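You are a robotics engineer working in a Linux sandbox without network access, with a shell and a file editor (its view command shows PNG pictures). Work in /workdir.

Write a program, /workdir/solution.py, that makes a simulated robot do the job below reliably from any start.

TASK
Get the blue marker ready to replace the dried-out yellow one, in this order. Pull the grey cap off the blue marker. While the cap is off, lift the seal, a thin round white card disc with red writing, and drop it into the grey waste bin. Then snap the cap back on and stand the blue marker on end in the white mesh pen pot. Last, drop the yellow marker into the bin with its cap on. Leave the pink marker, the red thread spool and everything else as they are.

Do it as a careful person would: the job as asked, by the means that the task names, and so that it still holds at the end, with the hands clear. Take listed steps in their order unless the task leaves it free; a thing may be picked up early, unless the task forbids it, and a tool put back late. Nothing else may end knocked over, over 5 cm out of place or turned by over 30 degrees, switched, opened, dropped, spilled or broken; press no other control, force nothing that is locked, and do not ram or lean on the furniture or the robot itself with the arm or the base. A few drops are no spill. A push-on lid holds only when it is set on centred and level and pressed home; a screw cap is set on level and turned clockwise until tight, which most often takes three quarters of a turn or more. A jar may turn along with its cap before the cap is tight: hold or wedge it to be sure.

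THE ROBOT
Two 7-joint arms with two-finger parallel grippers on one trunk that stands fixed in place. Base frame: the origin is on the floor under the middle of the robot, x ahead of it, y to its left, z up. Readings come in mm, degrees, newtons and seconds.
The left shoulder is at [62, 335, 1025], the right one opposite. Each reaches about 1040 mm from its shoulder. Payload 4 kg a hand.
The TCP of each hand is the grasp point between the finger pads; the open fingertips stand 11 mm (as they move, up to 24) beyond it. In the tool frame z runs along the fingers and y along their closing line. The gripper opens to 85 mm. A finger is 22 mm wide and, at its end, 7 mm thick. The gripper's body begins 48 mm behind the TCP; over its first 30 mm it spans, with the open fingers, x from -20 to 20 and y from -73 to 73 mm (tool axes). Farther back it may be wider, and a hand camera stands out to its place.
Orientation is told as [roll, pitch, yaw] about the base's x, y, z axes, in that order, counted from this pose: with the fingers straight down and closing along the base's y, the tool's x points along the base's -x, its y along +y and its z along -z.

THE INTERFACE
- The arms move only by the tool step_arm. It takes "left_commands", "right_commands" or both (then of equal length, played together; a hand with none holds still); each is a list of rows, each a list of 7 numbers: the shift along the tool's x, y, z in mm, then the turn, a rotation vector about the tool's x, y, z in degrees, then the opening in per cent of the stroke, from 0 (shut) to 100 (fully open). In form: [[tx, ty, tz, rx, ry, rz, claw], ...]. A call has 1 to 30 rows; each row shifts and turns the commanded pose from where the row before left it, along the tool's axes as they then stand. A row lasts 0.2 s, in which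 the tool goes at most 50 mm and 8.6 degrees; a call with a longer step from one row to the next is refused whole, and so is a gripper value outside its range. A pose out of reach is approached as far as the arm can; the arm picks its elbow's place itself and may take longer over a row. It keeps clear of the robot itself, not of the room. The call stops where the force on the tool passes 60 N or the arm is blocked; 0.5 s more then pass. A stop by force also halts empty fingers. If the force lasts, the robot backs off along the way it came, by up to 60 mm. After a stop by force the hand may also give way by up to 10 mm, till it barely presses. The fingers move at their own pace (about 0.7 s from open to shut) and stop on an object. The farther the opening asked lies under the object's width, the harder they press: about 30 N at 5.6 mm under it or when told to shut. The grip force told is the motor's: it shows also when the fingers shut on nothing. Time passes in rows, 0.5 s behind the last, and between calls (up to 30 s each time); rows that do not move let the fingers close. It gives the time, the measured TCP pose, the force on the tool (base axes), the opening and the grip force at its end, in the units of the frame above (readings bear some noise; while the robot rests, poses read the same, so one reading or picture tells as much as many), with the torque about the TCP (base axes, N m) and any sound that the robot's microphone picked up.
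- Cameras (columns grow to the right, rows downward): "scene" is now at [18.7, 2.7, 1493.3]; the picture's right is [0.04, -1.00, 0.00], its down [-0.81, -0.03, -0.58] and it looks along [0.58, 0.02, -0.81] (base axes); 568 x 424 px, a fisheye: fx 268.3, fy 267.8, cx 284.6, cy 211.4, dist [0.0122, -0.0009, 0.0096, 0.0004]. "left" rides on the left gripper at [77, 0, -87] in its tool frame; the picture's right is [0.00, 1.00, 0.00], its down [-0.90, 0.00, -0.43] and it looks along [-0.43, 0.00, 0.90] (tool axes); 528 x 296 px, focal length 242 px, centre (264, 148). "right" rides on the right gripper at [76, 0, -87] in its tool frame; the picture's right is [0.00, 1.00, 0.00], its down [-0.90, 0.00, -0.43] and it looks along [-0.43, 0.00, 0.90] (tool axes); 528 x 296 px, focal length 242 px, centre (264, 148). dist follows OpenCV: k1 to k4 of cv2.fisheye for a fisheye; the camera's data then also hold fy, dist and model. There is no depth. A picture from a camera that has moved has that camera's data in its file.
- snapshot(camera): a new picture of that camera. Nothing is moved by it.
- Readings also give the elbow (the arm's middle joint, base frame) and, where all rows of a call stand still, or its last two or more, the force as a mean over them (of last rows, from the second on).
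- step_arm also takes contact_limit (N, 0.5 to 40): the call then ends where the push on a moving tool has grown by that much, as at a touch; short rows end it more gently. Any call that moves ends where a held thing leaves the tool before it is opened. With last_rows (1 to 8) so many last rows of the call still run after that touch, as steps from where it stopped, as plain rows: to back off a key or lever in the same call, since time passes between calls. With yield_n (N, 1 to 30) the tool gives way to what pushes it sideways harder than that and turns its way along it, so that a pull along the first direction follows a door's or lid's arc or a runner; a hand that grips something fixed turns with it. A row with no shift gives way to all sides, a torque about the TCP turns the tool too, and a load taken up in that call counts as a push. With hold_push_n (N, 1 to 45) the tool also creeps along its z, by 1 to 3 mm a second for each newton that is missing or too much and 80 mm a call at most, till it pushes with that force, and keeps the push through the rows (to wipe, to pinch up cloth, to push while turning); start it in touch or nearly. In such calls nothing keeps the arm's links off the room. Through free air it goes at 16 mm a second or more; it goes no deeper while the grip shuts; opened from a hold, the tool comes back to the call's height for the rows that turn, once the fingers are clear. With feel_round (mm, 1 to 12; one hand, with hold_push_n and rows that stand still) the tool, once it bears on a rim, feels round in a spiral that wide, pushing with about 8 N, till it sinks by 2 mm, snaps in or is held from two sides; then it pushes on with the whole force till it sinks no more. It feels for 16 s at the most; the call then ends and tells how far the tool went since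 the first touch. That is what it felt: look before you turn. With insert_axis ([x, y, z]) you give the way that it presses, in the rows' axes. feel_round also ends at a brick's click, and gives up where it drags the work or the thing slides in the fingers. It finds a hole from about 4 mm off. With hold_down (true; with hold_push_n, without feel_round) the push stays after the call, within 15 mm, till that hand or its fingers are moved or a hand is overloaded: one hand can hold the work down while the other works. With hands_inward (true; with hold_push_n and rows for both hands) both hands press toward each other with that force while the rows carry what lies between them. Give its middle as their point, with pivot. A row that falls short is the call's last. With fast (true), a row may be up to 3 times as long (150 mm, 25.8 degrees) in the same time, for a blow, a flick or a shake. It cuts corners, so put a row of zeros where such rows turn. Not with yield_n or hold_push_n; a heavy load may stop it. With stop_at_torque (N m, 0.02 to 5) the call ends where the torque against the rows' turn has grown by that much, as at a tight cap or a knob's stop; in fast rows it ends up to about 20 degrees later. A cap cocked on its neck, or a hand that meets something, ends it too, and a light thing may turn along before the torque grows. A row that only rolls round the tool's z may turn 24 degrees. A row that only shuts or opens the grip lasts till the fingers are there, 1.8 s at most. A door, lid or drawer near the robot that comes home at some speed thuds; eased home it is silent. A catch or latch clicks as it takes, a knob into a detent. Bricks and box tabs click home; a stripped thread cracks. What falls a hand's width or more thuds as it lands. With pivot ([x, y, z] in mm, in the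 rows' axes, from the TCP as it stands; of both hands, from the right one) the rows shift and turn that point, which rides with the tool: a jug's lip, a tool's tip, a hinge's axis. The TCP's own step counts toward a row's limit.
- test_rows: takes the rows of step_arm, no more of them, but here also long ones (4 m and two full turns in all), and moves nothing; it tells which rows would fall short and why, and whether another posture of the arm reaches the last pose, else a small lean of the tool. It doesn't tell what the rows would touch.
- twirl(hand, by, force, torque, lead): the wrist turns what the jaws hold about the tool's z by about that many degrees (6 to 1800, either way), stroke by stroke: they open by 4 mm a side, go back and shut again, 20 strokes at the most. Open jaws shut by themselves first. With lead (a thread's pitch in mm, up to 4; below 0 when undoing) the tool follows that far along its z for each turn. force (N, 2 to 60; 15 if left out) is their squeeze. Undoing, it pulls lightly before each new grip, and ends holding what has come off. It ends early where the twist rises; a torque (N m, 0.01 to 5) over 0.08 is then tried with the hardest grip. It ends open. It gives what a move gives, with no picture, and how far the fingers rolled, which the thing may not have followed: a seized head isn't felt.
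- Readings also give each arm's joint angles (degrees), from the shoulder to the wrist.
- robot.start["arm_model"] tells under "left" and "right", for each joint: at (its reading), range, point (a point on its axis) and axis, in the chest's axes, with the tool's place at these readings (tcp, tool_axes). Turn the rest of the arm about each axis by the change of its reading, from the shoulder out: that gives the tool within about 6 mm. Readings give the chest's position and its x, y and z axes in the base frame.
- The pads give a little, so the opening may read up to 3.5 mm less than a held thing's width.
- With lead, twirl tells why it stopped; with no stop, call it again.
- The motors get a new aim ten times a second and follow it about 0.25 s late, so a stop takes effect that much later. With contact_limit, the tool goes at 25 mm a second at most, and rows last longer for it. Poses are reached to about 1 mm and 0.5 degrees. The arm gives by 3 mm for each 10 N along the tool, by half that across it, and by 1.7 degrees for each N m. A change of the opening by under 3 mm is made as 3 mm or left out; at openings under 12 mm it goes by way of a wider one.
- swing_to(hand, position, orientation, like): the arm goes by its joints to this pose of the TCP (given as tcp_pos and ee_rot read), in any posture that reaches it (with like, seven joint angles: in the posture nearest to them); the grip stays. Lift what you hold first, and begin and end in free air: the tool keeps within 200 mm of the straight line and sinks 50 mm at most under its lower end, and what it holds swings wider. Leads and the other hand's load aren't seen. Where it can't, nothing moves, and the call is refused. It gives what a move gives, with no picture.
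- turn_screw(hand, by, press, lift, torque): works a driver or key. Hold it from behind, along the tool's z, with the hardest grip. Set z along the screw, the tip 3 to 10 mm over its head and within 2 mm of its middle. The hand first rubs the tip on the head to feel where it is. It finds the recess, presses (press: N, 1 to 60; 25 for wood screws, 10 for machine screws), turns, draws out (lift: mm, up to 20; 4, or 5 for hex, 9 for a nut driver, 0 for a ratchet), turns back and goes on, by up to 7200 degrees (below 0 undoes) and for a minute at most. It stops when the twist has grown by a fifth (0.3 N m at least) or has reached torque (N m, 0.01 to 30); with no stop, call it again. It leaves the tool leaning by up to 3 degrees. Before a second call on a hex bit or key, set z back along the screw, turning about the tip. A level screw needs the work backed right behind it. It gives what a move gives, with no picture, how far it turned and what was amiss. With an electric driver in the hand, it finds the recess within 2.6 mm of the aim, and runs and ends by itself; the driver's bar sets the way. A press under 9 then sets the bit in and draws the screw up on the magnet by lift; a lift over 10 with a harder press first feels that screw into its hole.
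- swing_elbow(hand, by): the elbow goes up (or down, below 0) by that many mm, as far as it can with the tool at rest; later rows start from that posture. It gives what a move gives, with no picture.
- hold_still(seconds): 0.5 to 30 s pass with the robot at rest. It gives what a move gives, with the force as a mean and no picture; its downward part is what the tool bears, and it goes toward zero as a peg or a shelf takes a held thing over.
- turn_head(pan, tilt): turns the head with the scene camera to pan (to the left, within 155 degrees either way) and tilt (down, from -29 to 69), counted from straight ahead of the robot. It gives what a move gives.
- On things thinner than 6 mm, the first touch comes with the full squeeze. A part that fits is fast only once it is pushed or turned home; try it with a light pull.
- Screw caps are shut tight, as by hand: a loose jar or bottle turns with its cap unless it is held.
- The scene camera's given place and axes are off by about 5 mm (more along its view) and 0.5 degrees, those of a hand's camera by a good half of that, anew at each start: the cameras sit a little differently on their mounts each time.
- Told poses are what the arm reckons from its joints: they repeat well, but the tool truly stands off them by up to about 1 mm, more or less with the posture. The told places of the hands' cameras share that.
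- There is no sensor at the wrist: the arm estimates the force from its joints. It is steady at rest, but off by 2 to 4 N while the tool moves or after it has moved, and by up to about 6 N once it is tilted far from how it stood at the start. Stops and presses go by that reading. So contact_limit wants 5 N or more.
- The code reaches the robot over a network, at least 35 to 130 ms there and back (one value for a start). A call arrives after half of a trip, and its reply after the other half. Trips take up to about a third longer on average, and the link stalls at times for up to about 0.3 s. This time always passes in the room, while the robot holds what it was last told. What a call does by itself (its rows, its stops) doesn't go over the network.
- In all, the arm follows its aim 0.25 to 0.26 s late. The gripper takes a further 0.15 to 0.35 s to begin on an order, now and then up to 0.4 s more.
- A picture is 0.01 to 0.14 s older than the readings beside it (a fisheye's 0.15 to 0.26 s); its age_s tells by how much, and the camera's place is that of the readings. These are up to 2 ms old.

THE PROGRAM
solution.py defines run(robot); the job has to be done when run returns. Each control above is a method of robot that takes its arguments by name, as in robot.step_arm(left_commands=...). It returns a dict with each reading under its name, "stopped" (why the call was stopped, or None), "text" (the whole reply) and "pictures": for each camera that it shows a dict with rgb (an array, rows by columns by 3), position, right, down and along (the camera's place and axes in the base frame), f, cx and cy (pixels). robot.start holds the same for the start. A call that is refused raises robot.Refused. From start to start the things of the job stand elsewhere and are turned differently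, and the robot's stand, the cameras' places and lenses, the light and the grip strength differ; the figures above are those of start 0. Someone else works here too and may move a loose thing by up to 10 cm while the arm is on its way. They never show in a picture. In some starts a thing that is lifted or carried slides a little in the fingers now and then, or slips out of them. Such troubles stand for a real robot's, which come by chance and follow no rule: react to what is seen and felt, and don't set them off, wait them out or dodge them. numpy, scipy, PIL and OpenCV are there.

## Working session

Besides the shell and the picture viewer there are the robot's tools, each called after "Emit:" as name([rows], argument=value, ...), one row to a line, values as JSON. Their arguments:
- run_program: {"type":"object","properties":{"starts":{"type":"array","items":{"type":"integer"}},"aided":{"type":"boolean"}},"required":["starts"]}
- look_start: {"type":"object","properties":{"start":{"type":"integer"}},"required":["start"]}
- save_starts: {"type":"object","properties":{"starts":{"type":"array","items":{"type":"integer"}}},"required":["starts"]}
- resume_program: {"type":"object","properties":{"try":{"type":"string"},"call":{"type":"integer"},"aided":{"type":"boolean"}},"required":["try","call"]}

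Start 0 reads:
clock: 0.0
left_tcp_pos: [347.6, 144.4, 1243.5]
left_ee_rot: [0.0, 0.0, 0.0]
left_ft_force: [0.0, 0.0, 0.0]
left_moment: [0.0, 0.0, 0.0]
left_grip_width: 85.3
left_gripper_force: 0.0
left_joint angles: [25.9, 6.8, -8.3, 62.8, 1.1, 110.5, 146.2]
left_elbow: [106.2, 314.2, 1443.0]
right_tcp_pos: [350.8, -135.5, 1247.1]
right_ee_rot: [0.0, -0.1, -0.1]
right_ft_force: [0.0, 0.0, 0.0]
right_moment: [0.0, 0.0, 0.0]
right_grip_width: 85.3
right_gripper_force: 0.0
right_joint angles: [29.2, 8.0, -5.6, 60.6, 0.9, 111.4, 145.5]
right_elbow: [112.9, -306.0, 1442.1]
chest position: [0.1, 0.1, 1024.9]
chest axes: [[1.0, -0.0002, 0.0], [0.0002, 1.0, 0.0], [0.0, 0.0, 1.0]]
head pan, tilt: [2.1, 54.4]
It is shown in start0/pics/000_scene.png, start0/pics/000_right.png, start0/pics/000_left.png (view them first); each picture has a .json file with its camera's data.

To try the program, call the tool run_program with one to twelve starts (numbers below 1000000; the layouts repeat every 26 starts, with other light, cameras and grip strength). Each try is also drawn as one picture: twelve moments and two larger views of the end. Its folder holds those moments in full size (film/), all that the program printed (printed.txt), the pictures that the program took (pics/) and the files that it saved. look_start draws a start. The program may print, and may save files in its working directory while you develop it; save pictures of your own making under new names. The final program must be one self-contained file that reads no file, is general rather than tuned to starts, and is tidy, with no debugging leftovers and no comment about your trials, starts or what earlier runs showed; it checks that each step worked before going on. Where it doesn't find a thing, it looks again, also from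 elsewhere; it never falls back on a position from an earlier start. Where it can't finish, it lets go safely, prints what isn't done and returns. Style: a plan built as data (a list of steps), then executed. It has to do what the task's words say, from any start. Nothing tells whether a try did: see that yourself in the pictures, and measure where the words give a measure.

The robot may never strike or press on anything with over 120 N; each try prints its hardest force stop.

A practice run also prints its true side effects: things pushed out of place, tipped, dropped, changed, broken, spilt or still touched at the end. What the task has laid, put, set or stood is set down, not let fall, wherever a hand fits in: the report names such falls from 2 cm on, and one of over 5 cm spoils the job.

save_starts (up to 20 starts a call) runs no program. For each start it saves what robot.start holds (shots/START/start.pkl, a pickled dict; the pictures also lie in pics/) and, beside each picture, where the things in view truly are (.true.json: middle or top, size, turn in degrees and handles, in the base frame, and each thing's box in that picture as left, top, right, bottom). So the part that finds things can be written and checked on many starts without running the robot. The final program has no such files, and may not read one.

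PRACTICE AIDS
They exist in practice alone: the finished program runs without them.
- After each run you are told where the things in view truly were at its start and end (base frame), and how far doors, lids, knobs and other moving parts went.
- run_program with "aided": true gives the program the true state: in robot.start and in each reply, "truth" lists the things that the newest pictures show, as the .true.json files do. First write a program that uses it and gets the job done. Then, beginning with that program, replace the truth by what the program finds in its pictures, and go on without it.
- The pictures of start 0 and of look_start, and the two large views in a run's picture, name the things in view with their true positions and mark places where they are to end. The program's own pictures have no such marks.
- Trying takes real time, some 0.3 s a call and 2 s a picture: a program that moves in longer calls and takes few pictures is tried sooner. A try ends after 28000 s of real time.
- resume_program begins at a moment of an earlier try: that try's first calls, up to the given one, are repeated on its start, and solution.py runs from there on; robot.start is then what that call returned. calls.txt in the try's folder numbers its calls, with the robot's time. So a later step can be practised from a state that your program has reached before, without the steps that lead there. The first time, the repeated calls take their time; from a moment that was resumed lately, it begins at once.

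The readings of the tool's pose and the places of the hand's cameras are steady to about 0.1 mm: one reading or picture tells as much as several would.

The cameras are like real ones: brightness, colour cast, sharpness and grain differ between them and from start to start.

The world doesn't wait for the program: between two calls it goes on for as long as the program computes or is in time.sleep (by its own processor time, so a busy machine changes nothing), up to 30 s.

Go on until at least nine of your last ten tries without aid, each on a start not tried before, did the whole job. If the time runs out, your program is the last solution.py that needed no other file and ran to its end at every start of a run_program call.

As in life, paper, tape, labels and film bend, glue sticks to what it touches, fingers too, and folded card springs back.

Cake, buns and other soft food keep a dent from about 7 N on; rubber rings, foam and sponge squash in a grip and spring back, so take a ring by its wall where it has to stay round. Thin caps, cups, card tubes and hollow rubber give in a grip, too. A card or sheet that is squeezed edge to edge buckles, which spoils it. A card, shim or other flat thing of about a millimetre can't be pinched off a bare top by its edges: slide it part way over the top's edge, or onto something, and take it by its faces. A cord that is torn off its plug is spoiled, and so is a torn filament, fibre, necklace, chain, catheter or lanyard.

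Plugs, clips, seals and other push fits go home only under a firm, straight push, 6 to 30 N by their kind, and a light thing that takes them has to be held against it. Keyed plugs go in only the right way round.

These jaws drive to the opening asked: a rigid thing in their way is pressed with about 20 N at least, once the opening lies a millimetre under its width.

```bash
cd /workdir; ls -laR . | head -50; cat start0/pics/*.json; nproc; free -g; python3 -c "import cv2, numpy, scipy, sys; print(cv2.__version__, numpy.__version__, scipy.__version__, sys.version)"
```

```text
.:
total 16
drwxr-xr-x  4 agent agent 4096 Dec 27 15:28 .
drwxr-xr-x 22 root  root  4096 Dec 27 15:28 ..
drwxr-xr-x  2 agent agent 4096 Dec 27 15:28 pics
drwxr-xr-x  3 agent agent 4096 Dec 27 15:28 start0

./pics:
total 8
drwxr-xr-x 2 agent agent 4096 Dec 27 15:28 .
drwxr-xr-x 4 agent agent 4096 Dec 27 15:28 ..

./start0:
total 12
drwxr-xr-x 3 agent agent 4096 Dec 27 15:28 .
drwxr-xr-x 4 agent agent 4096 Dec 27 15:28 ..
drwxr-xr-x 2 agent agent 4096 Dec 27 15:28 pics

./start0/pics:
total 816
drwxr-xr-x 2 agent agent   4096 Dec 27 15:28 .
drwxr-xr-x 3 agent agent   4096 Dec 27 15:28 ..
-rw-r--r-- 1 agent agent    193 Jan  1  1970 000_left.json
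-rw-r--r-- 1 agent agent 220767 Jan  1  1970 000_left.png
-rw-r--r-- 1 agent agent    195 Jan  1  1970 000_right.json
-rw-r--r-- 1 agent agent 259159 Jan  1  1970 000_right.png
-rw-r--r-- 1 agent agent    268 Jan  1  1970 000_scene.json
-rw-r--r-- 1 agent agent 327890 Jan  1  1970 000_scene.png
{"position": [271.5, 144.5, 1329.2], "right": [-0.0008, 1.0, 0.0002], "down": [0.9027, 0.0006, 0.4302], "along": [0.4302, 0.0005, -0.9027], "f": 241.6, "cx": 264.0, "cy": 148.0, "age_s": 0.042}{"position": [274.0, -136.2, 1333.4], "right": [0.0018, 1.0, 0.0002], "down": [0.9027, -0.0017, 0.4304], "along": [0.4304, -0.0006, -0.9027], "f": 241.6, "cx": 264.0, "cy": 148.0, "age_s": 0.032}{"position": [18.7, 2.7, 1493.3], "right": [0.0362, -0.9993, 0.0], "down": [-0.8124, -0.0294, -0.5824], "along": [0.582, 0.0211, -0.8129], "f": 268.3, "cx": 284.6, "cy": 211.4, "fy": 267.8, "dist": [0.0122, -0.0009, 0.0096, 0.0004], "model": "fisheye", "age_s": 0.175}2
               total        used        free      shared  buff/cache   available
Mem:               3           0           3           0           0           3
Swap:              0           0           0
4.12.0 2.3.5 1.16.1 3.13.15 (main, Aug  5 2026, 12:25:43) [GCC 15.3.0]
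```

View /workdir/start0/pics/000_scene.png

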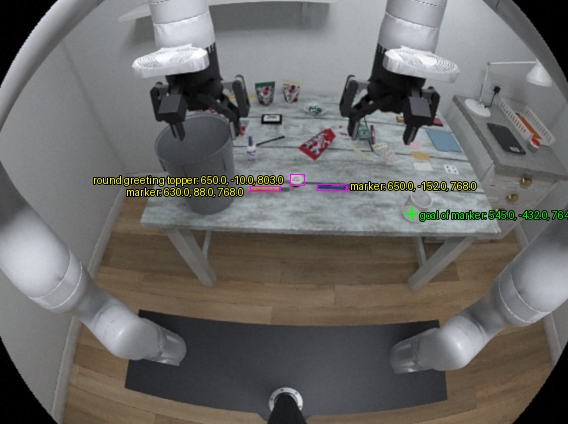

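View /workdir/start0/pics/000_right.png

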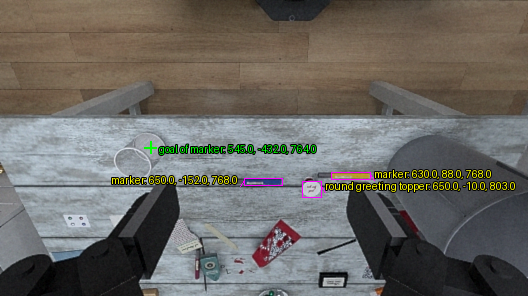

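View /workdir/start0/pics/000_left.png

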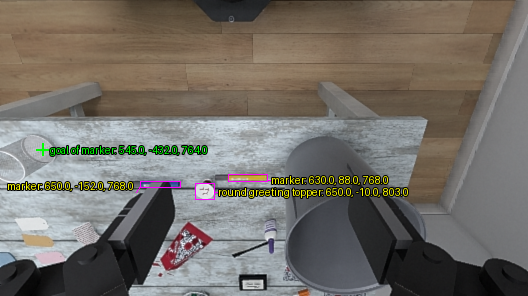

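Emit:
save_starts(starts=[0,1,2,3,4,5,6,7,8,9,10,11,12])

```text
shots/0: start.pkl, pics/000_scene.true.json, pics/000_right.true.json, pics/000_left.true.json
shots/1: start.pkl, pics/000_scene.true.json, pics/000_right.true.json, pics/000_left.true.json
shots/2: start.pkl, pics/000_scene.true.json, pics/000_right.true.json, pics/000_left.true.json
shots/3: start.pkl, pics/000_scene.true.json, pics/000_right.true.json, pics/000_left.true.json
shots/4: start.pkl, pics/000_scene.true.json, pics/000_right.true.json, pics/000_left.true.json
shots/5: start.pkl, pics/000_scene.true.json, pics/000_right.true.json, pics/000_left.true.json
shots/6: start.pkl, pics/000_scene.true.json, pics/000_right.true.json, pics/000_left.true.json
shots/7: start.pkl, pics/000_scene.true.json, pics/000_right.true.json, pics/000_left.true.json
shots/8: start.pkl, pics/000_scene.true.json, pics/000_right.true.json, pics/000_left.true.json
shots/9: start.pkl, pics/000_scene.true.json, pics/000_right.true.json, pics/000_left.true.json
shots/10: start.pkl, pics/000_scene.true.json, pics/000_right.true.json, pics/000_left.true.json
shots/11: start.pkl, pics/000_scene.true.json, pics/000_right.true.json, pics/000_left.true.json
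shots/12: start.pkl, pics/000_scene.true.json, pics/000_right.true.json, pics/000_left.true.json
```

Emit:
look_start(start=1)

```text
clock: 0.0
left_tcp_pos: [349.8, 138.1, 1221.1]
left_ee_rot: [0.0, 0.0, 0.0]
left_ft_force: [0.0, 0.0, 0.0]
left_moment: [0.0, 0.0, 0.0]
left_grip_width: 85.2
left_gripper_force: 0.0
left_joint angles: [20.7, 6.9, -15.2, 67.2, 1.9, 106.2, 144.7]
left_elbow: [106.9, 317.9, 1443.1]
right_tcp_pos: [316.4, -203.4, 1220.8]
right_ee_rot: [0.0, 0.0, 0.0]
right_ft_force: [0.0, 0.0, 0.0]
right_moment: [0.0, 0.0, 0.0]
right_grip_width: 85.2
right_gripper_force: 0.1
right_joint angles: [108.4, -12.2, 64.4, 78.0, 11.4, 107.0, 138.8]
right_elbow: [95.2, -406.1, 1437.1]
chest position: [-0.2, 0.0, 1024.9]
chest axes: [[1.0, -0.0002, 0.0], [0.0002, 1.0, 0.0], [0.0, 0.0, 1.0]]
head pan, tilt: [-7.1, 56.2]
pictures: runs/002_start1/pics/000_scene.png, runs/002_start1/pics/000_right.png, runs/002_start1/pics/000_left.png
```

```bash
cd /workdir; ls -R shots/0 runs; cat shots/0/pics/*.true.json; python3 -c "
import pickle
s=pickle.load(open('shots/0/start.pkl','rb'))
for k,v in s.items():
    if k=='pictures':
        for c,p in v.items(): print(c,{a:(b if a!='rgb' else b.shape) for a,b in p.items()})
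    else: print(k,repr(v))
"
```

```text
runs:
002_start1

runs/002_start1:
pics

runs/002_start1/pics:
000_left.json
000_left.png
000_right.json
000_right.png
000_scene.json
000_scene.png

shots/0:
pics
start.pkl

shots/0/pics:
000_left.json
000_left.png
000_left.true.json
000_right.json
000_right.png
000_right.true.json
000_scene.json
000_scene.png
000_scene.true.json
{"time_s": 0.0, "things": [{"name": "marker", "centre": [650.0, -152.0, 768.0], "size": [16.0, 16.0, 130.0], "yaw": -90.0, "tilt": 90, "foot_top_z": [760.0, 776.0], "box": [140, 181, 180, 187]}, {"name": "round greeting topper", "centre": [650.0, -10.0, 803.0], "size": [50.0, 50.0, 0.0], "yaw": -90.0, "tilt": 0, "foot_top_z": [803.0, 803.0], "box": [195, 183, 214, 199]}, {"name": "pen pot", "top": [545.0, -432.0, 764.0], "size": [55.0, 55.0], "yaw": -119.0}, {"name": "marker", "centre": [630.0, 88.0, 768.0], "size": [16.0, 16.0, 130.0], "yaw": -90.0, "tilt": 90, "foot_top_z": [760.0, 776.0], "box": [228, 174, 267, 181]}]}{"time_s": 0.0, "things": [{"name": "marker", "centre": [650.0, -152.0, 768.0], "size": [16.0, 16.0, 130.0], "yaw": -90.0, "tilt": 90, "foot_top_z": [760.0, 776.0], "box": [244, 178, 282, 185]}, {"name": "round greeting topper", "centre": [650.0, -10.0, 803.0], "size": [50.0, 50.0, 0.0], "yaw": -90.0, "tilt": 0, "foot_top_z": [803.0, 803.0], "box": [302, 181, 321, 197]}, {"name": "pen pot", "top": [545.0, -432.0, 764.0], "size": [55.0, 55.0], "yaw": -119.0}, {"name": "marker", "centre": [630.0, 88.0, 768.0], "size": [16.0, 16.0, 130.0], "yaw": -90.0, "tilt": 90, "foot_top_z": [760.0, 776.0], "box": [331, 172, 370, 179]}]}{"time_s": 0.0, "things": [{"name": "marker", "centre": [650.0, -152.0, 768.0], "size": [16.0, 16.0, 130.0], "yaw": -90.0, "tilt": 90, "foot_top_z": [760.0, 776.0], "box":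 [317, 184, 346, 190]}, {"name": "round greeting topper", "centre": [650.0, -10.0, 803.0], "size": [50.0, 50.0, 0.0], "yaw": -90.0, "tilt": 0, "foot_top_z": [803.0, 803.0], "box": [290, 174, 304, 185]}, {"name": "pen pot", "top": [545.0, -432.0, 764.0], "size": [55.0, 55.0], "yaw": -119.0}, {"name": "marker", "centre": [630.0, 88.0, 768.0], "size": [16.0, 16.0, 130.0], "yaw": -90.0, "tilt": 90, "foot_top_z": [760.0, 776.0], "box": [250, 186, 280, 191]}]}stopped None
text 'clock: 0.0\nleft_tcp_pos: [347.6, 144.4, 1243.5]\nleft_ee_rot: [0.0, 0.0, 0.0]\nleft_ft_force: [0.0, 0.0, 0.0]\nleft_moment: [0.0, 0.0, 0.0]\nleft_grip_width: 85.3\nleft_gripper_force: 0.0\nleft_joint angles: [25.9, 6.8, -8.3, 62.8, 1.1, 110.5, 146.2]\nleft_elbow: [106.2, 314.2, 1443.0]\nright_tcp_pos: [350.8, -135.5, 1247.1]\nright_ee_rot: [0.0, -0.1, -0.1]\nright_ft_force: [0.0, 0.0, 0.0]\nright_moment: [0.0, 0.0, 0.0]\nright_grip_width: 85.3\nright_gripper_force: 0.0\nright_joint angles: [29.2, 8.0, -5.6, 60.6, 0.9, 111.4, 145.5]\nright_elbow: [112.9, -306.0, 1442.1]\nchest position: [0.1, 0.1, 1024.9]\nchest axes: [[1.0, -0.0002, 0.0], [0.0002, 1.0, 0.0], [0.0, 0.0, 1.0]]\nhead pan, tilt: [2.1, 54.4]'
clock 0.0
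left_tcp_pos [347.6, 144.4, 1243.5]
left_ee_rot [0.0, 0.0, 0.0]
left_ft_force [0.0, 0.0, 0.0]
left_moment [0.0, 0.0, 0.0]
left_grip_width 85.3
left_gripper_force 0.0
left_joint angles [25.9, 6.8, -8.3, 62.8, 1.1, 110.5, 146.2]
left_elbow [106.2, 314.2, 1443.0]
right_tcp_pos [350.8, -135.5, 1247.1]
right_ee_rot [0.0, -0.1, -0.1]
right_ft_force [0.0, 0.0, 0.0]
right_moment [0.0, 0.0, 0.0]
right_grip_width 85.3
right_gripper_force 0.0
right_joint angles [29.2, 8.0, -5.6, 60.6, 0.9, 111.4, 145.5]
right_elbow [112.9, -306.0, 1442.1]
chest position [0.1, 0.1, 1024.9]
chest axes [[1.0, -0.0002, 0.0], [0.0002, 1.0, 0.0], [0.0, 0.0, 1.0]]
head pan, tilt [2.1, 54.4]
scene {'position': array([  18.7,    2.7, 1493.3]), 'right': array([ 0.0362, -0.9993,  0.    ]), 'down': array([-0.8124, -0.0294, -0.5824]), 'along': array([ 0.582 ,  0.0211, -0.8129]), 'f': 268.3, 'cx': 284.6, 'cy': 211.4, 'fy': 267.8, 'dist': array([ 0.0122, -0.0009,  0.0096,  0.0004]), 'model': 'fisheye', 'age_s': 0.175, 'rgb': (424, 568, 3)}
right {'position': array([ 274. , -136.2, 1333.4]), 'right': array([1.8e-03, 1.0e+00, 2.0e-04]), 'down': array([ 0.9027, -0.0017,  0.4304]), 'along': array([ 4.304e-01, -6.000e-04, -9.027e-01]), 'f': 241.6, 'cx': 264.0, 'cy': 148.0, 'age_s': 0.032, 'rgb': (296, 528, 3)}
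left {'position': array([ 271.5,  144.5, 1329.2]), 'right': array([-8.e-04,  1.e+00,  2.e-04]), 'down': array([9.027e-01, 6.000e-04, 4.302e-01]), 'along': array([ 4.302e-01,  5.000e-04, -9.027e-01]), 'f': 241.6, 'cx': 264.0, 'cy': 148.0, 'age_s': 0.042, 'rgb': (296, 528, 3)}
arm_model {'left': {'at': [25.87, 6.78, -8.3, 62.76, 1.08, 110.51, 146.21], 'range': [[-175.0, 175.0], [-126.0, 126.0], [-175.0, 175.0], [2.0, 145.0], [-175.0, 175.0], [-117.0, 117.0], [-175.0, 175.0]], 'point': [[60.0, 330.0, -128.4], [62.3, 334.8, 0.0], [87.5, 329.7, 208.9], [106.3, 313.6, 417.9], [265.0, 199.9, 491.1], [347.4, 144.7, 528.3], [347.4, 144.5, 360.8]], 'axis': [[0.0, 0.0, -1.0], [0.4363, 0.8998, 0.0], [0.1062, -0.0515, 0.993], [0.5607, 0.8278, -0.017], [0.7787, -0.5202, 0.3507], [0.5553, 0.8316, 0.0005], [0.0007, 0.0002, -1.0]], 'slides': [False, False, False, False, False, False, False], 'tcp': [347.5, 144.6, 218.8], 'tool_axes': [[-1.0, -0.001, -0.0007], [-0.001, 1.0, 0.0002], [0.0007, 0.0002, -1.0]]}, 'right': {'at': [29.18, 8.0, -5.59, 60.58, 0.86, 111.41, 145.49], 'range': [[-175.0, 175.0], [-126.0, 126.0], [-175.0, 175.0], [2.0, 145.0], [-175.0, 175.0], [-117.0, 117.0], [-175.0, 175.0]], 'point': [[60.0, -330.0, -128.4], [62.6, -334.7, 0.0], [91.3, -326.0, 208.3], [113.2, -306.5, 416.8], [269.6, -191.6, 493.1], [350.8, -135.8, 531.9], [350.9, -135.6, 364.4]], 'axis': [[0.0, 0.0, 1.0], [-0.4876, 0.8731, 0.0], [-0.1215, -0.0678, -0.9903], [-0.5695, 0.8219, 0.0135], [-0.7678, -0.5259, -0.3659], [-0.565, 0.8251, -0.0004], [-0.001, -0.0002, 1.0]], 'slides': [False, False, False, False, False, False, False], 'tcp': [351.0, -135.6, 222.4], 'tool_axes': [[-1.0, 0.0018, -0.001], [0.0018, 1.0, 0.0002], [0.001, 0.0002, -1.0]]}}
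```

Emit:
save_starts(starts=[13,14,15,16,17,18,19,20,21,22,23,24,25])

```text
shots/13: start.pkl, pics/000_scene.true.json, pics/000_right.true.json, pics/000_left.true.json
shots/14: start.pkl, pics/000_scene.true.json, pics/000_right.true.json, pics/000_left.true.json
shots/15: start.pkl, pics/000_scene.true.json, pics/000_right.true.json, pics/000_left.true.json
shots/16: start.pkl, pics/000_scene.true.json, pics/000_right.true.json, pics/000_left.true.json
shots/17: start.pkl, pics/000_scene.true.json, pics/000_right.true.json, pics/000_left.true.json
shots/18: start.pkl, pics/000_scene.true.json, pics/000_right.true.json, pics/000_left.true.json
shots/19: start.pkl, pics/000_scene.true.json, pics/000_right.true.json, pics/000_left.true.json
shots/20: start.pkl, pics/000_scene.true.json, pics/000_right.true.json, pics/000_left.true.json
shots/21: start.pkl, pics/000_scene.true.json, pics/000_right.true.json, pics/000_left.true.json
shots/22: start.pkl, pics/000_scene.true.json, pics/000_right.true.json, pics/000_left.true.json
shots/23: start.pkl, pics/000_scene.true.json, pics/000_right.true.json, pics/000_left.true.json
shots/24: start.pkl, pics/000_scene.true.json, pics/000_right.true.json, pics/000_left.true.json
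shots/25: start.pkl, pics/000_scene.true.json, pics/000_right.true.json, pics/000_left.true.json
```

View /workdir/runs/002_start1/pics/000_scene.png

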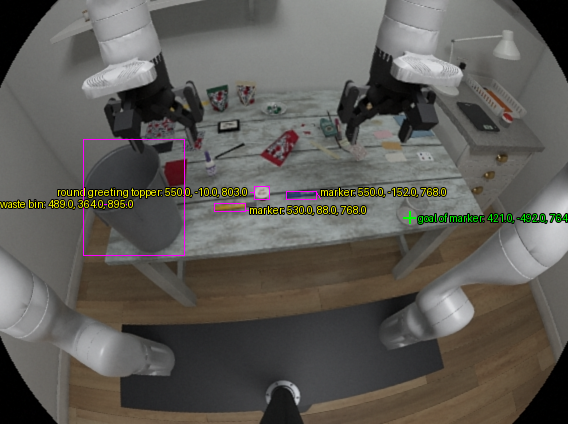

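```bash
cd /workdir; cat > tab.py <<'E'
import json,glob,pickle
for s in range(26):
    seen={}
    for f in glob.glob(f'shots/{s}/pics/*.true.json'):
        for t in json.load(open(f))['things']:
            p=t.get('centre',t.get('top'))
            seen[(t['name'],tuple(p))]=t
    st=pickle.load(open(f'shots/{s}/start.pkl','rb'))
    print(s,st['left_tcp_pos'],st['right_tcp_pos'],st['head pan, tilt'],st['chest position'], st['pictures']['scene']['rgb'].shape,st['pictures']['left']['rgb'].shape,st['pictures']['left']['f'])
    for k,t in sorted(seen.items()):
        print('    ',k,t['size'],t['yaw'],t.get('tilt'),t.get('foot_top_z'))
E
python3 tab.py
python3 -c "
import pickle,cv2,numpy as np
ims=[]
for s in range(26):
    st=pickle.load(open(f'shots/{s}/start.pkl','rb'))
    im=st['pictures']['scene']['rgb'][60:290,60:540].copy()
    cv2.putText(im,str(s),(5,20),0,0.7,(255,255,0),2)
    ims.append(im)
ims+= [ims[0]*0]*4
for k in range(2):
    cv2.imwrite(f'pics/m{k}.png',np.vstack([np.hstack(ims[k*15+r*3:k*15+r*3+3]) for r in range(5)])[:,:,::-1])
st=pickle.load(open(f'shots/0/start.pkl','rb'))
cv2.imwrite('pics/a.png',cv2.resize(st['pictures']['right']['rgb'],None,fx=3,fy=3,interpolation=cv2.INTER_CUBIC)[:,:,::-1])
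"
```

```text
0 [347.6, 144.4, 1243.5] [350.8, -135.5, 1247.1] [2.1, 54.4] [0.1, 0.1, 1024.9] (424, 568, 3) (296, 528, 3) 241.6
     ('marker', (630.0, 88.0, 768.0)) [16.0, 16.0, 130.0] -90.0 90 [760.0, 776.0]
     ('marker', (650.0, -152.0, 768.0)) [16.0, 16.0, 130.0] -90.0 90 [760.0, 776.0]
     ('pen pot', (545.0, -432.0, 764.0)) [55.0, 55.0] -119.0 None None
     ('round greeting topper', (650.0, -10.0, 803.0)) [50.0, 50.0, 0.0] -90.0 0 [803.0, 803.0]
1 [349.8, 138.1, 1221.1] [316.4, -203.4, 1220.8] [-7.1, 56.2] [-0.2, 0.0, 1024.9] (424, 568, 3) (296, 528, 3) 241.6
     ('marker', (530.0, 88.0, 768.0)) [16.0, 16.0, 130.0] -90.0 90 [760.0, 776.0]
     ('marker', (550.0, -152.0, 768.0)) [16.0, 16.0, 130.0] -90.0 90 [760.0, 776.0]
     ('pen pot', (421.0, -492.0, 764.0)) [55.0, 55.0] 15.0 None None
     ('round greeting topper', (550.0, -10.0, 803.0)) [50.0, 50.0, 0.0] -90.0 0 [803.0, 803.0]
     ('waste bin', (489.0, 364.0, 895.0)) [240.0, 240.0, 270.0] 178.0 0 [760.0, 1030.0]
2 [311.8, 210.2, 1221.2] [367.9, -79.2, 1221.5] [22.3, 60.1] [0.0, -0.0, 1024.7] (424, 568, 3) (296, 528, 3) 241.6
     ('marker', (530.0, 138.0, 768.0)) [16.0, 16.0, 130.0] -90.0 90 [760.0, 776.0]
     ('marker', (550.0, -102.0, 768.0)) [16.0, 16.0, 130.0] -90.0 90 [760.0, 776.0]
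     ('pen pot', (620.0, -282.0, 764.0)) [55.0, 55.0] 6.0 None None
     ('round greeting topper', (550.0, 40.0, 803.0)) [50.0, 50.0, 0.0] -90.0 0 [803.0, 803.0]
3 [351.9, 133.1, 1246.2] [343.4, -154.6, 1220.8] [0.6, 30.1] [-0.2, 0.1, 1024.7] (424, 568, 3) (296, 528, 3) 241.6
     ('marker', (580.0, 88.0, 768.0)) [16.0, 16.0, 130.0] -90.0 90 [760.0, 776.0]
     ('marker', (600.0, -152.0, 768.0)) [16.0, 16.0, 130.0] -90.0 90 [760.0, 776.0]
     ('pen pot', (683.0, -312.0, 764.0)) [55.0, 55.0] 104.0 None None
     ('round greeting topper', (600.0, -10.0, 803.0)) [50.0, 50.0, 0.0] -90.0 0 [803.0, 803.0]
4 [360.1, 109.5, 1221.0] [313.5, -208.3, 1241.6] [8.2, 62.4] [-0.2, -0.2, 1024.7] (424, 568, 3) (296, 528, 3) 241.6
     ('marker', (630.0, 38.0, 768.0)) [16.0, 16.0, 130.0] -90.0 90 [760.0, 776.0]
     ('marker', (650.0, -202.0, 768.0)) [16.0, 16.0, 130.0] -90.0 90 [760.0, 776.0]
     ('pen pot', (505.0, -462.0, 764.0)) [55.0, 55.0] -9.0 None None
     ('round greeting topper', (650.0, -60.0, 803.0)) [50.0, 50.0, 0.0] -90.0 0 [803.0, 803.0]
     ('waste bin', (567.0, 264.0, 895.0)) [240.0, 240.0, 270.0] 92.0 0 [760.0, 1030.0]
5 [353.9, 126.8, 1221.4] [340.6, -157.6, 1221.1] [-7.3, 68.8] [-0.3, -0.0, 1024.6] (424, 568, 3) (296, 528, 3) 241.6
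     ('marker', (530.0, 88.0, 768.0)) [16.0, 16.0, 130.0] -90.0 90 [760.0, 776.0]
     ('marker', (550.0, -152.0, 768.0)) [16.0, 16.0, 130.0] -90.0 90 [760.0, 776.0]
     ('pen pot', (466.0, -568.0, 764.0)) [55.0, 55.0] -17.0 None None
     ('round greeting topper', (550.0, -10.0, 803.0)) [50.0, 50.0, 0.0] -90.0 0 [803.0, 803.0]
     ('waste bin', (485.0, 383.0, 895.0)) [240.0, 240.0, 270.0] -107.0 0 [760.0, 1030.0]
6 [368.7, 73.9, 1220.9] [305.9, -219.3, 1242.6] [-4.5, 30.7] [0.2, -0.2, 1024.8] (424, 568, 3) (296, 528, 3) 241.6
     ('marker', (630.0, 38.0, 768.0)) [16.0, 16.0, 130.0] -90.0 90 [760.0, 776.0]
     ('marker', (650.0, -202.0, 768.0)) [16.0, 16.0, 130.0] -90.0 90 [760.0, 776.0]
     ('pen pot', (588.0, -550.0, 764.0)) [55.0, 55.0] -170.0 None None
     ('round greeting topper', (650.0, -60.0, 803.0)) [50.0, 50.0, 0.0] -90.0 0 [803.0, 803.0]
7 [353.5, 128.9, 1220.7] [331.1, -178.2, 1220.9] [1.5, 61.0] [0.1, 0.2, 1024.8] (424, 568, 3) (296, 528, 3) 241.6
     ('marker', (630.0, 38.0, 768.0)) [16.0, 16.0, 130.0] -90.0 90 [760.0, 776.0]
     ('marker', (650.0, -202.0, 768.0)) [16.0, 16.0, 130.0] -90.0 90 [760.0, 776.0]
     ('pen pot', (721.0, -440.0, 764.0)) [55.0, 55.0] 158.0 None None
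     ('round greeting topper', (650.0, -60.0, 803.0)) [50.0, 50.0, 0.0] -90.0 0 [803.0, 803.0]
8 [349.4, 139.3, 1220.3] [356.9, -118.7, 1221.3] [-16.0, 52.6] [0.0, -0.3, 1024.8] (424, 568, 3) (296, 528, 3) 241.6
     ('marker', (630.0, 138.0, 768.0)) [16.0, 16.0, 130.0] -90.0 90 [760.0, 776.0]
     ('marker', (650.0, -102.0, 768.0)) [16.0, 16.0, 130.0] -90.0 90 [760.0, 776.0]
     ('pen pot', (638.0, -393.0, 764.0)) [55.0, 55.0] -16.0 None None
     ('round greeting topper', (650.0, 40.0, 803.0)) [50.0, 50.0, 0.0] -90.0 0 [803.0, 803.0]
9 [367.6, 79.2, 1248.1] [324.8, -190.0, 1220.9] [-3.8, 68.8] [-0.1, 0.1, 1024.9] (424, 568, 3) (296, 528, 3) 241.6
     ('marker', (580.0, 38.0, 768.0)) [16.0, 16.0, 130.0] -90.0 90 [760.0, 776.0]
     ('marker', (600.0, -202.0, 768.0)) [16.0, 16.0, 130.0] -90.0 90 [760.0, 776.0]
     ('pen pot', (618.0, -430.0, 764.0)) [55.0, 55.0] -127.0 None None
     ('round greeting topper', (600.0, -60.0, 803.0)) [50.0, 50.0, 0.0] -90.0 0 [803.0, 803.0]
10 [370.8, 62.7, 1221.0] [325.8, -189.3, 1220.8] [-17.7, 68.8] [0.1, 0.0, 1024.9] (424, 568, 3) (296, 528, 3) 241.6
     ('marker', (580.0, 38.0, 768.0)) [16.0, 16.0, 130.0] -90.0 90 [760.0, 776.0]
     ('marker', (600.0, -202.0, 768.0)) [16.0, 16.0, 130.0] -90.0 90 [760.0, 776.0]
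     ('pen pot', (506.0, -520.0, 764.0)) [55.0, 55.0] 114.0 None None
     ('round greeting topper', (600.0, -60.0, 803.0)) [50.0, 50.0, 0.0] -90.0 0 [803.0, 803.0]
     ('waste bin', (552.0, 284.0, 895.0)) [240.0, 240.0, 270.0] 90.0 0 [760.0, 1030.0]
11 [359.4, 107.5, 1221.3] [346.7, -145.5, 1220.9] [-11.4, 67.3] [0.1, -0.0, 1024.9] (424, 568, 3) (296, 528, 3) 241.6
     ('marker', (530.0, 88.0, 768.0)) [16.0, 16.0, 130.0] -90.0 90 [760.0, 776.0]
     ('marker', (550.0, -152.0, 768.0)) [16.0, 16.0, 130.0] -90.0 90 [760.0, 776.0]
     ('pen pot', (622.0, -380.0, 764.0)) [55.0, 55.0] 112.0 None None
     ('round greeting topper', (550.0, -10.0, 803.0)) [50.0, 50.0, 0.0] -90.0 0 [803.0, 803.0]
     ('waste bin', (467.0, 322.0, 895.0)) [240.0, 240.0, 270.0] 173.0 0 [760.0, 1030.0]
12 [346.7, 145.2, 1220.4] [345.3, -149.4, 1221.1] [3.1, 68.8] [-0.0, -0.2, 1024.9] (424, 568, 3) (296, 528, 3) 241.6
     ('marker', (580.0, 138.0, 768.0)) [16.0, 16.0, 130.0] -90.0 90 [760.0, 776.0]
     ('marker', (600.0, -102.0, 768.0)) [16.0, 16.0, 130.0] -90.0 90 [760.0, 776.0]
     ('pen pot', (588.0, -411.0, 764.0)) [55.0, 55.0] -15.0 None None
     ('round greeting topper', (600.0, 40.0, 803.0)) [50.0, 50.0, 0.0] -90.0 0 [803.0, 803.0]
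     ('waste bin', (529.0, 345.0, 895.0)) [240.0, 240.0, 270.0] -95.0 0 [760.0, 1030.0]
13 [346.9, 145.5, 1221.1] [347.8, -143.7, 1242.8] [9.3, 56.5] [-0.1, 0.1, 1025.0] (424, 568, 3) (296, 528, 3) 241.6
     ('marker', (580.0, 88.0, 768.0)) [16.0, 16.0, 130.0] -90.0 90 [760.0, 776.0]
     ('marker', (600.0, -152.0, 768.0)) [16.0, 16.0, 130.0] -90.0 90 [760.0, 776.0]
     ('pen pot', (502.0, -540.0, 764.0)) [55.0, 55.0] -93.0 None None
     ('round greeting topper', (600.0, -10.0, 803.0)) [50.0, 50.0, 0.0] -90.0 0 [803.0, 803.0]
14 [364.6, 91.8, 1243.8] [315.8, -205.6, 1220.3] [-10.9, 68.6] [0.0, 0.1, 1024.8] (424, 568, 3) (296, 528, 3) 241.6
     ('marker', (580.0, 88.0, 768.0)) [16.0, 16.0, 130.0] -90.0 90 [760.0, 776.0]
     ('marker', (600.0, -152.0, 768.0)) [16.0, 16.0, 130.0] -90.0 90 [760.0, 776.0]
     ('pen pot', (494.0, -533.0, 764.0)) [55.0, 55.0] 152.0 None None
     ('round greeting topper', (600.0, -10.0, 803.0)) [50.0, 50.0, 0.0] -90.0 0 [803.0, 803.0]
15 [348.5, 141.9, 1221.1] [345.1, -149.3, 1220.8] [-0.7, 44.3] [0.2, -0.0, 1024.7] (424, 568, 3) (296, 528, 3) 241.6
     ('marker', (580.0, 38.0, 768.0)) [16.0, 16.0, 130.0] -90.0 90 [760.0, 776.0]
     ('marker', (600.0, -202.0, 768.0)) [16.0, 16.0, 130.0] -90.0 90 [760.0, 776.0]
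     ('pen pot', (514.0, -447.0, 764.0)) [55.0, 55.0] 5.0 None None
     ('round greeting topper', (600.0, -60.0, 803.0)) [50.0, 50.0, 0.0] -90.0 0 [803.0, 803.0]
     ('waste bin', (538.0, 357.0, 895.0)) [240.0, 240.0, 270.0] -20.0 0 [760.0, 1030.0]
16 [362.2, 101.9, 1221.0] [321.0, -195.9, 1220.2] [-0.3, 52.6] [0.2, 0.1, 1024.8] (424, 568, 3) (296, 528, 3) 241.6
     ('marker', (580.0, 38.0, 768.0)) [16.0, 16.0, 130.0] -90.0 90 [760.0, 776.0]
     ('marker', (600.0, -202.0, 768.0)) [16.0, 16.0, 130.0] -90.0 90 [760.0, 776.0]
     ('pen pot', (670.0, -436.0, 764.0)) [55.0, 55.0] 163.0 None None
     ('round greeting topper', (600.0, -60.0, 803.0)) [50.0, 50.0, 0.0] -90.0 0 [803.0, 803.0]
     ('waste bin', (560.0, 250.0, 895.0)) [240.0, 240.0, 270.0] -90.0 0 [760.0, 1030.0]
17 [363.9, 95.2, 1221.5] [316.9, -201.5, 1220.4] [13.3, 50.7] [-0.0, 0.0, 1025.0] (424, 568, 3) (296, 528, 3) 241.6
     ('marker', (630.0, 38.0, 768.0)) [16.0, 16.0, 130.0] -90.0 90 [760.0, 776.0]
     ('marker', (650.0, -202.0, 768.0)) [16.0, 16.0, 130.0] -90.0 90 [760.0, 776.0]
     ('pen pot', (592.0, -458.0, 764.0)) [55.0, 55.0] -112.0 None None
     ('round greeting topper', (650.0, -60.0, 803.0)) [50.0, 50.0, 0.0] -90.0 0 [803.0, 803.0]
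     ('waste bin', (581.0, 261.0, 895.0)) [240.0, 240.0, 270.0] 95.0 0 [760.0, 1030.0]
18 [361.3, 105.2, 1241.5] [323.5, -191.0, 1220.7] [14.4, 62.7] [-0.1, -0.0, 1024.7] (424, 568, 3) (296, 528, 3) 241.6
     ('marker', (530.0, 88.0, 768.0)) [16.0, 16.0, 130.0] -90.0 90 [760.0, 776.0]
     ('marker', (550.0, -152.0, 768.0)) [16.0, 16.0, 130.0] -90.0 90 [760.0, 776.0]
     ('pen pot', (500.0, -533.0, 764.0)) [55.0, 55.0] -116.0 None None
     ('round greeting topper', (550.0, -10.0, 803.0)) [50.0, 50.0, 0.0] -90.0 0 [803.0, 803.0]
19 [360.7, 107.9, 1220.2] [347.0, -145.4, 1221.1] [6.5, 62.4] [0.0, -0.1, 1024.9] (424, 568, 3) (296, 528, 3) 241.6
     ('marker', (580.0, 88.0, 768.0)) [16.0, 16.0, 130.0] -90.0 90 [760.0, 776.0]
     ('marker', (600.0, -152.0, 768.0)) [16.0, 16.0, 130.0] -90.0 90 [760.0, 776.0]
     ('pen pot', (590.0, -502.0, 764.0)) [55.0, 55.0] -109.0 None None
     ('round greeting topper', (600.0, -10.0, 803.0)) [50.0, 50.0, 0.0] -90.0 0 [803.0, 803.0]
     ('waste bin', (560.0, 300.0, 895.0)) [240.0, 240.0, 270.0] -90.0 0 [760.0, 1030.0]
20 [340.8, 159.3, 1245.9] [363.9, -94.9, 1221.0] [13.7, 64.5] [0.1, -0.1, 1024.8] (424, 568, 3) (296, 528, 3) 241.6
     ('marker', (580.0, 138.0, 768.0)) [16.0, 16.0, 130.0] -90.0 90 [760.0, 776.0]
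     ('marker', (600.0, -102.0, 768.0)) [16.0, 16.0, 130.0] -90.0 90 [760.0, 776.0]
     ('pen pot', (628.0, -320.0, 764.0)) [55.0, 55.0] 121.0 None None
     ('round greeting topper', (600.0, 40.0, 803.0)) [50.0, 50.0, 0.0] -90.0 0 [803.0, 803.0]
21 [365.8, 86.6, 1221.3] [329.4, -180.8, 1220.8] [-11.2, 67.6] [-0.0, -0.1, 1024.9] (424, 568, 3) (296, 528, 3) 241.6
     ('marker', (630.0, 88.0, 768.0)) [16.0, 16.0, 130.0] -90.0 90 [760.0, 776.0]
     ('marker', (650.0, -152.0, 768.0)) [16.0, 16.0, 130.0] -90.0 90 [760.0, 776.0]
     ('pen pot', (543.0, -477.0, 764.0)) [55.0, 55.0] 162.0 None None
     ('round greeting topper', (650.0, -10.0, 803.0)) [50.0, 50.0, 0.0] -90.0 0 [803.0, 803.0]
22 [344.1, 151.9, 1253.1] [345.9, -147.5, 1221.3] [-14.7, 68.8] [-0.1, -0.1, 1024.7] (424, 568, 3) (296, 528, 3) 241.6
     ('marker', (630.0, 88.0, 768.0)) [16.0, 16.0, 130.0] -90.0 90 [760.0, 776.0]
     ('marker', (650.0, -152.0, 768.0)) [16.0, 16.0, 130.0] -90.0 90 [760.0, 776.0]
     ('pen pot', (539.0, -407.0, 764.0)) [55.0, 55.0] 145.0 None None
     ('round greeting topper', (650.0, -10.0, 803.0)) [50.0, 50.0, 0.0] -90.0 0 [803.0, 803.0]
23 [345.7, 148.2, 1221.0] [330.2, -180.5, 1220.2] [-15.9, 53.0] [-0.0, -0.1, 1025.0] (424, 568, 3) (296, 528, 3) 241.6
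     ('marker', (580.0, 88.0, 768.0)) [16.0, 16.0, 130.0] -90.0 90 [760.0, 776.0]
     ('marker', (600.0, -152.0, 768.0)) [16.0, 16.0, 130.0] -90.0 90 [760.0, 776.0]
     ('pen pot', (621.0, -393.0, 764.0)) [55.0, 55.0] -179.0 None None
     ('round greeting topper', (600.0, -10.0, 803.0)) [50.0, 50.0, 0.0] -90.0 0 [803.0, 803.0]
     ('waste bin', (567.0, 333.0, 895.0)) [240.0, 240.0, 270.0] 92.0 0 [760.0, 1030.0]
24 [329.2, 182.0, 1221.4] [359.3, -110.7, 1220.9] [18.0, 36.9] [-0.0, 0.0, 1024.7] (424, 568, 3) (296, 528, 3) 241.6
     ('marker', (580.0, 138.0, 768.0)) [16.0, 16.0, 130.0] -90.0 90 [760.0, 776.0]
     ('marker', (600.0, -102.0, 768.0)) [16.0, 16.0, 130.0] -90.0 90 [760.0, 776.0]
     ('pen pot', (553.0, -303.0, 764.0)) [55.0, 55.0] -103.0 None None
     ('round greeting topper', (600.0, 40.0, 803.0)) [50.0, 50.0, 0.0] -90.0 0 [803.0, 803.0]
25 [352.8, 130.1, 1248.7] [334.4, -173.2, 1220.6] [0.8, 55.7] [-0.0, -0.0, 1024.7] (424, 568, 3) (296, 528, 3) 241.6
     ('marker', (630.0, 88.0, 768.0)) [16.0, 16.0, 130.0] -90.0 90 [760.0, 776.0]
     ('marker', (650.0, -152.0, 768.0)) [16.0, 16.0, 130.0] -90.0 90 [760.0, 776.0]
     ('pen pot', (675.0, -340.0, 764.0)) [55.0, 55.0] 73.0 None None
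     ('round greeting topper', (650.0, -10.0, 803.0)) [50.0, 50.0, 0.0] -90.0 0 [803.0, 803.0]
```

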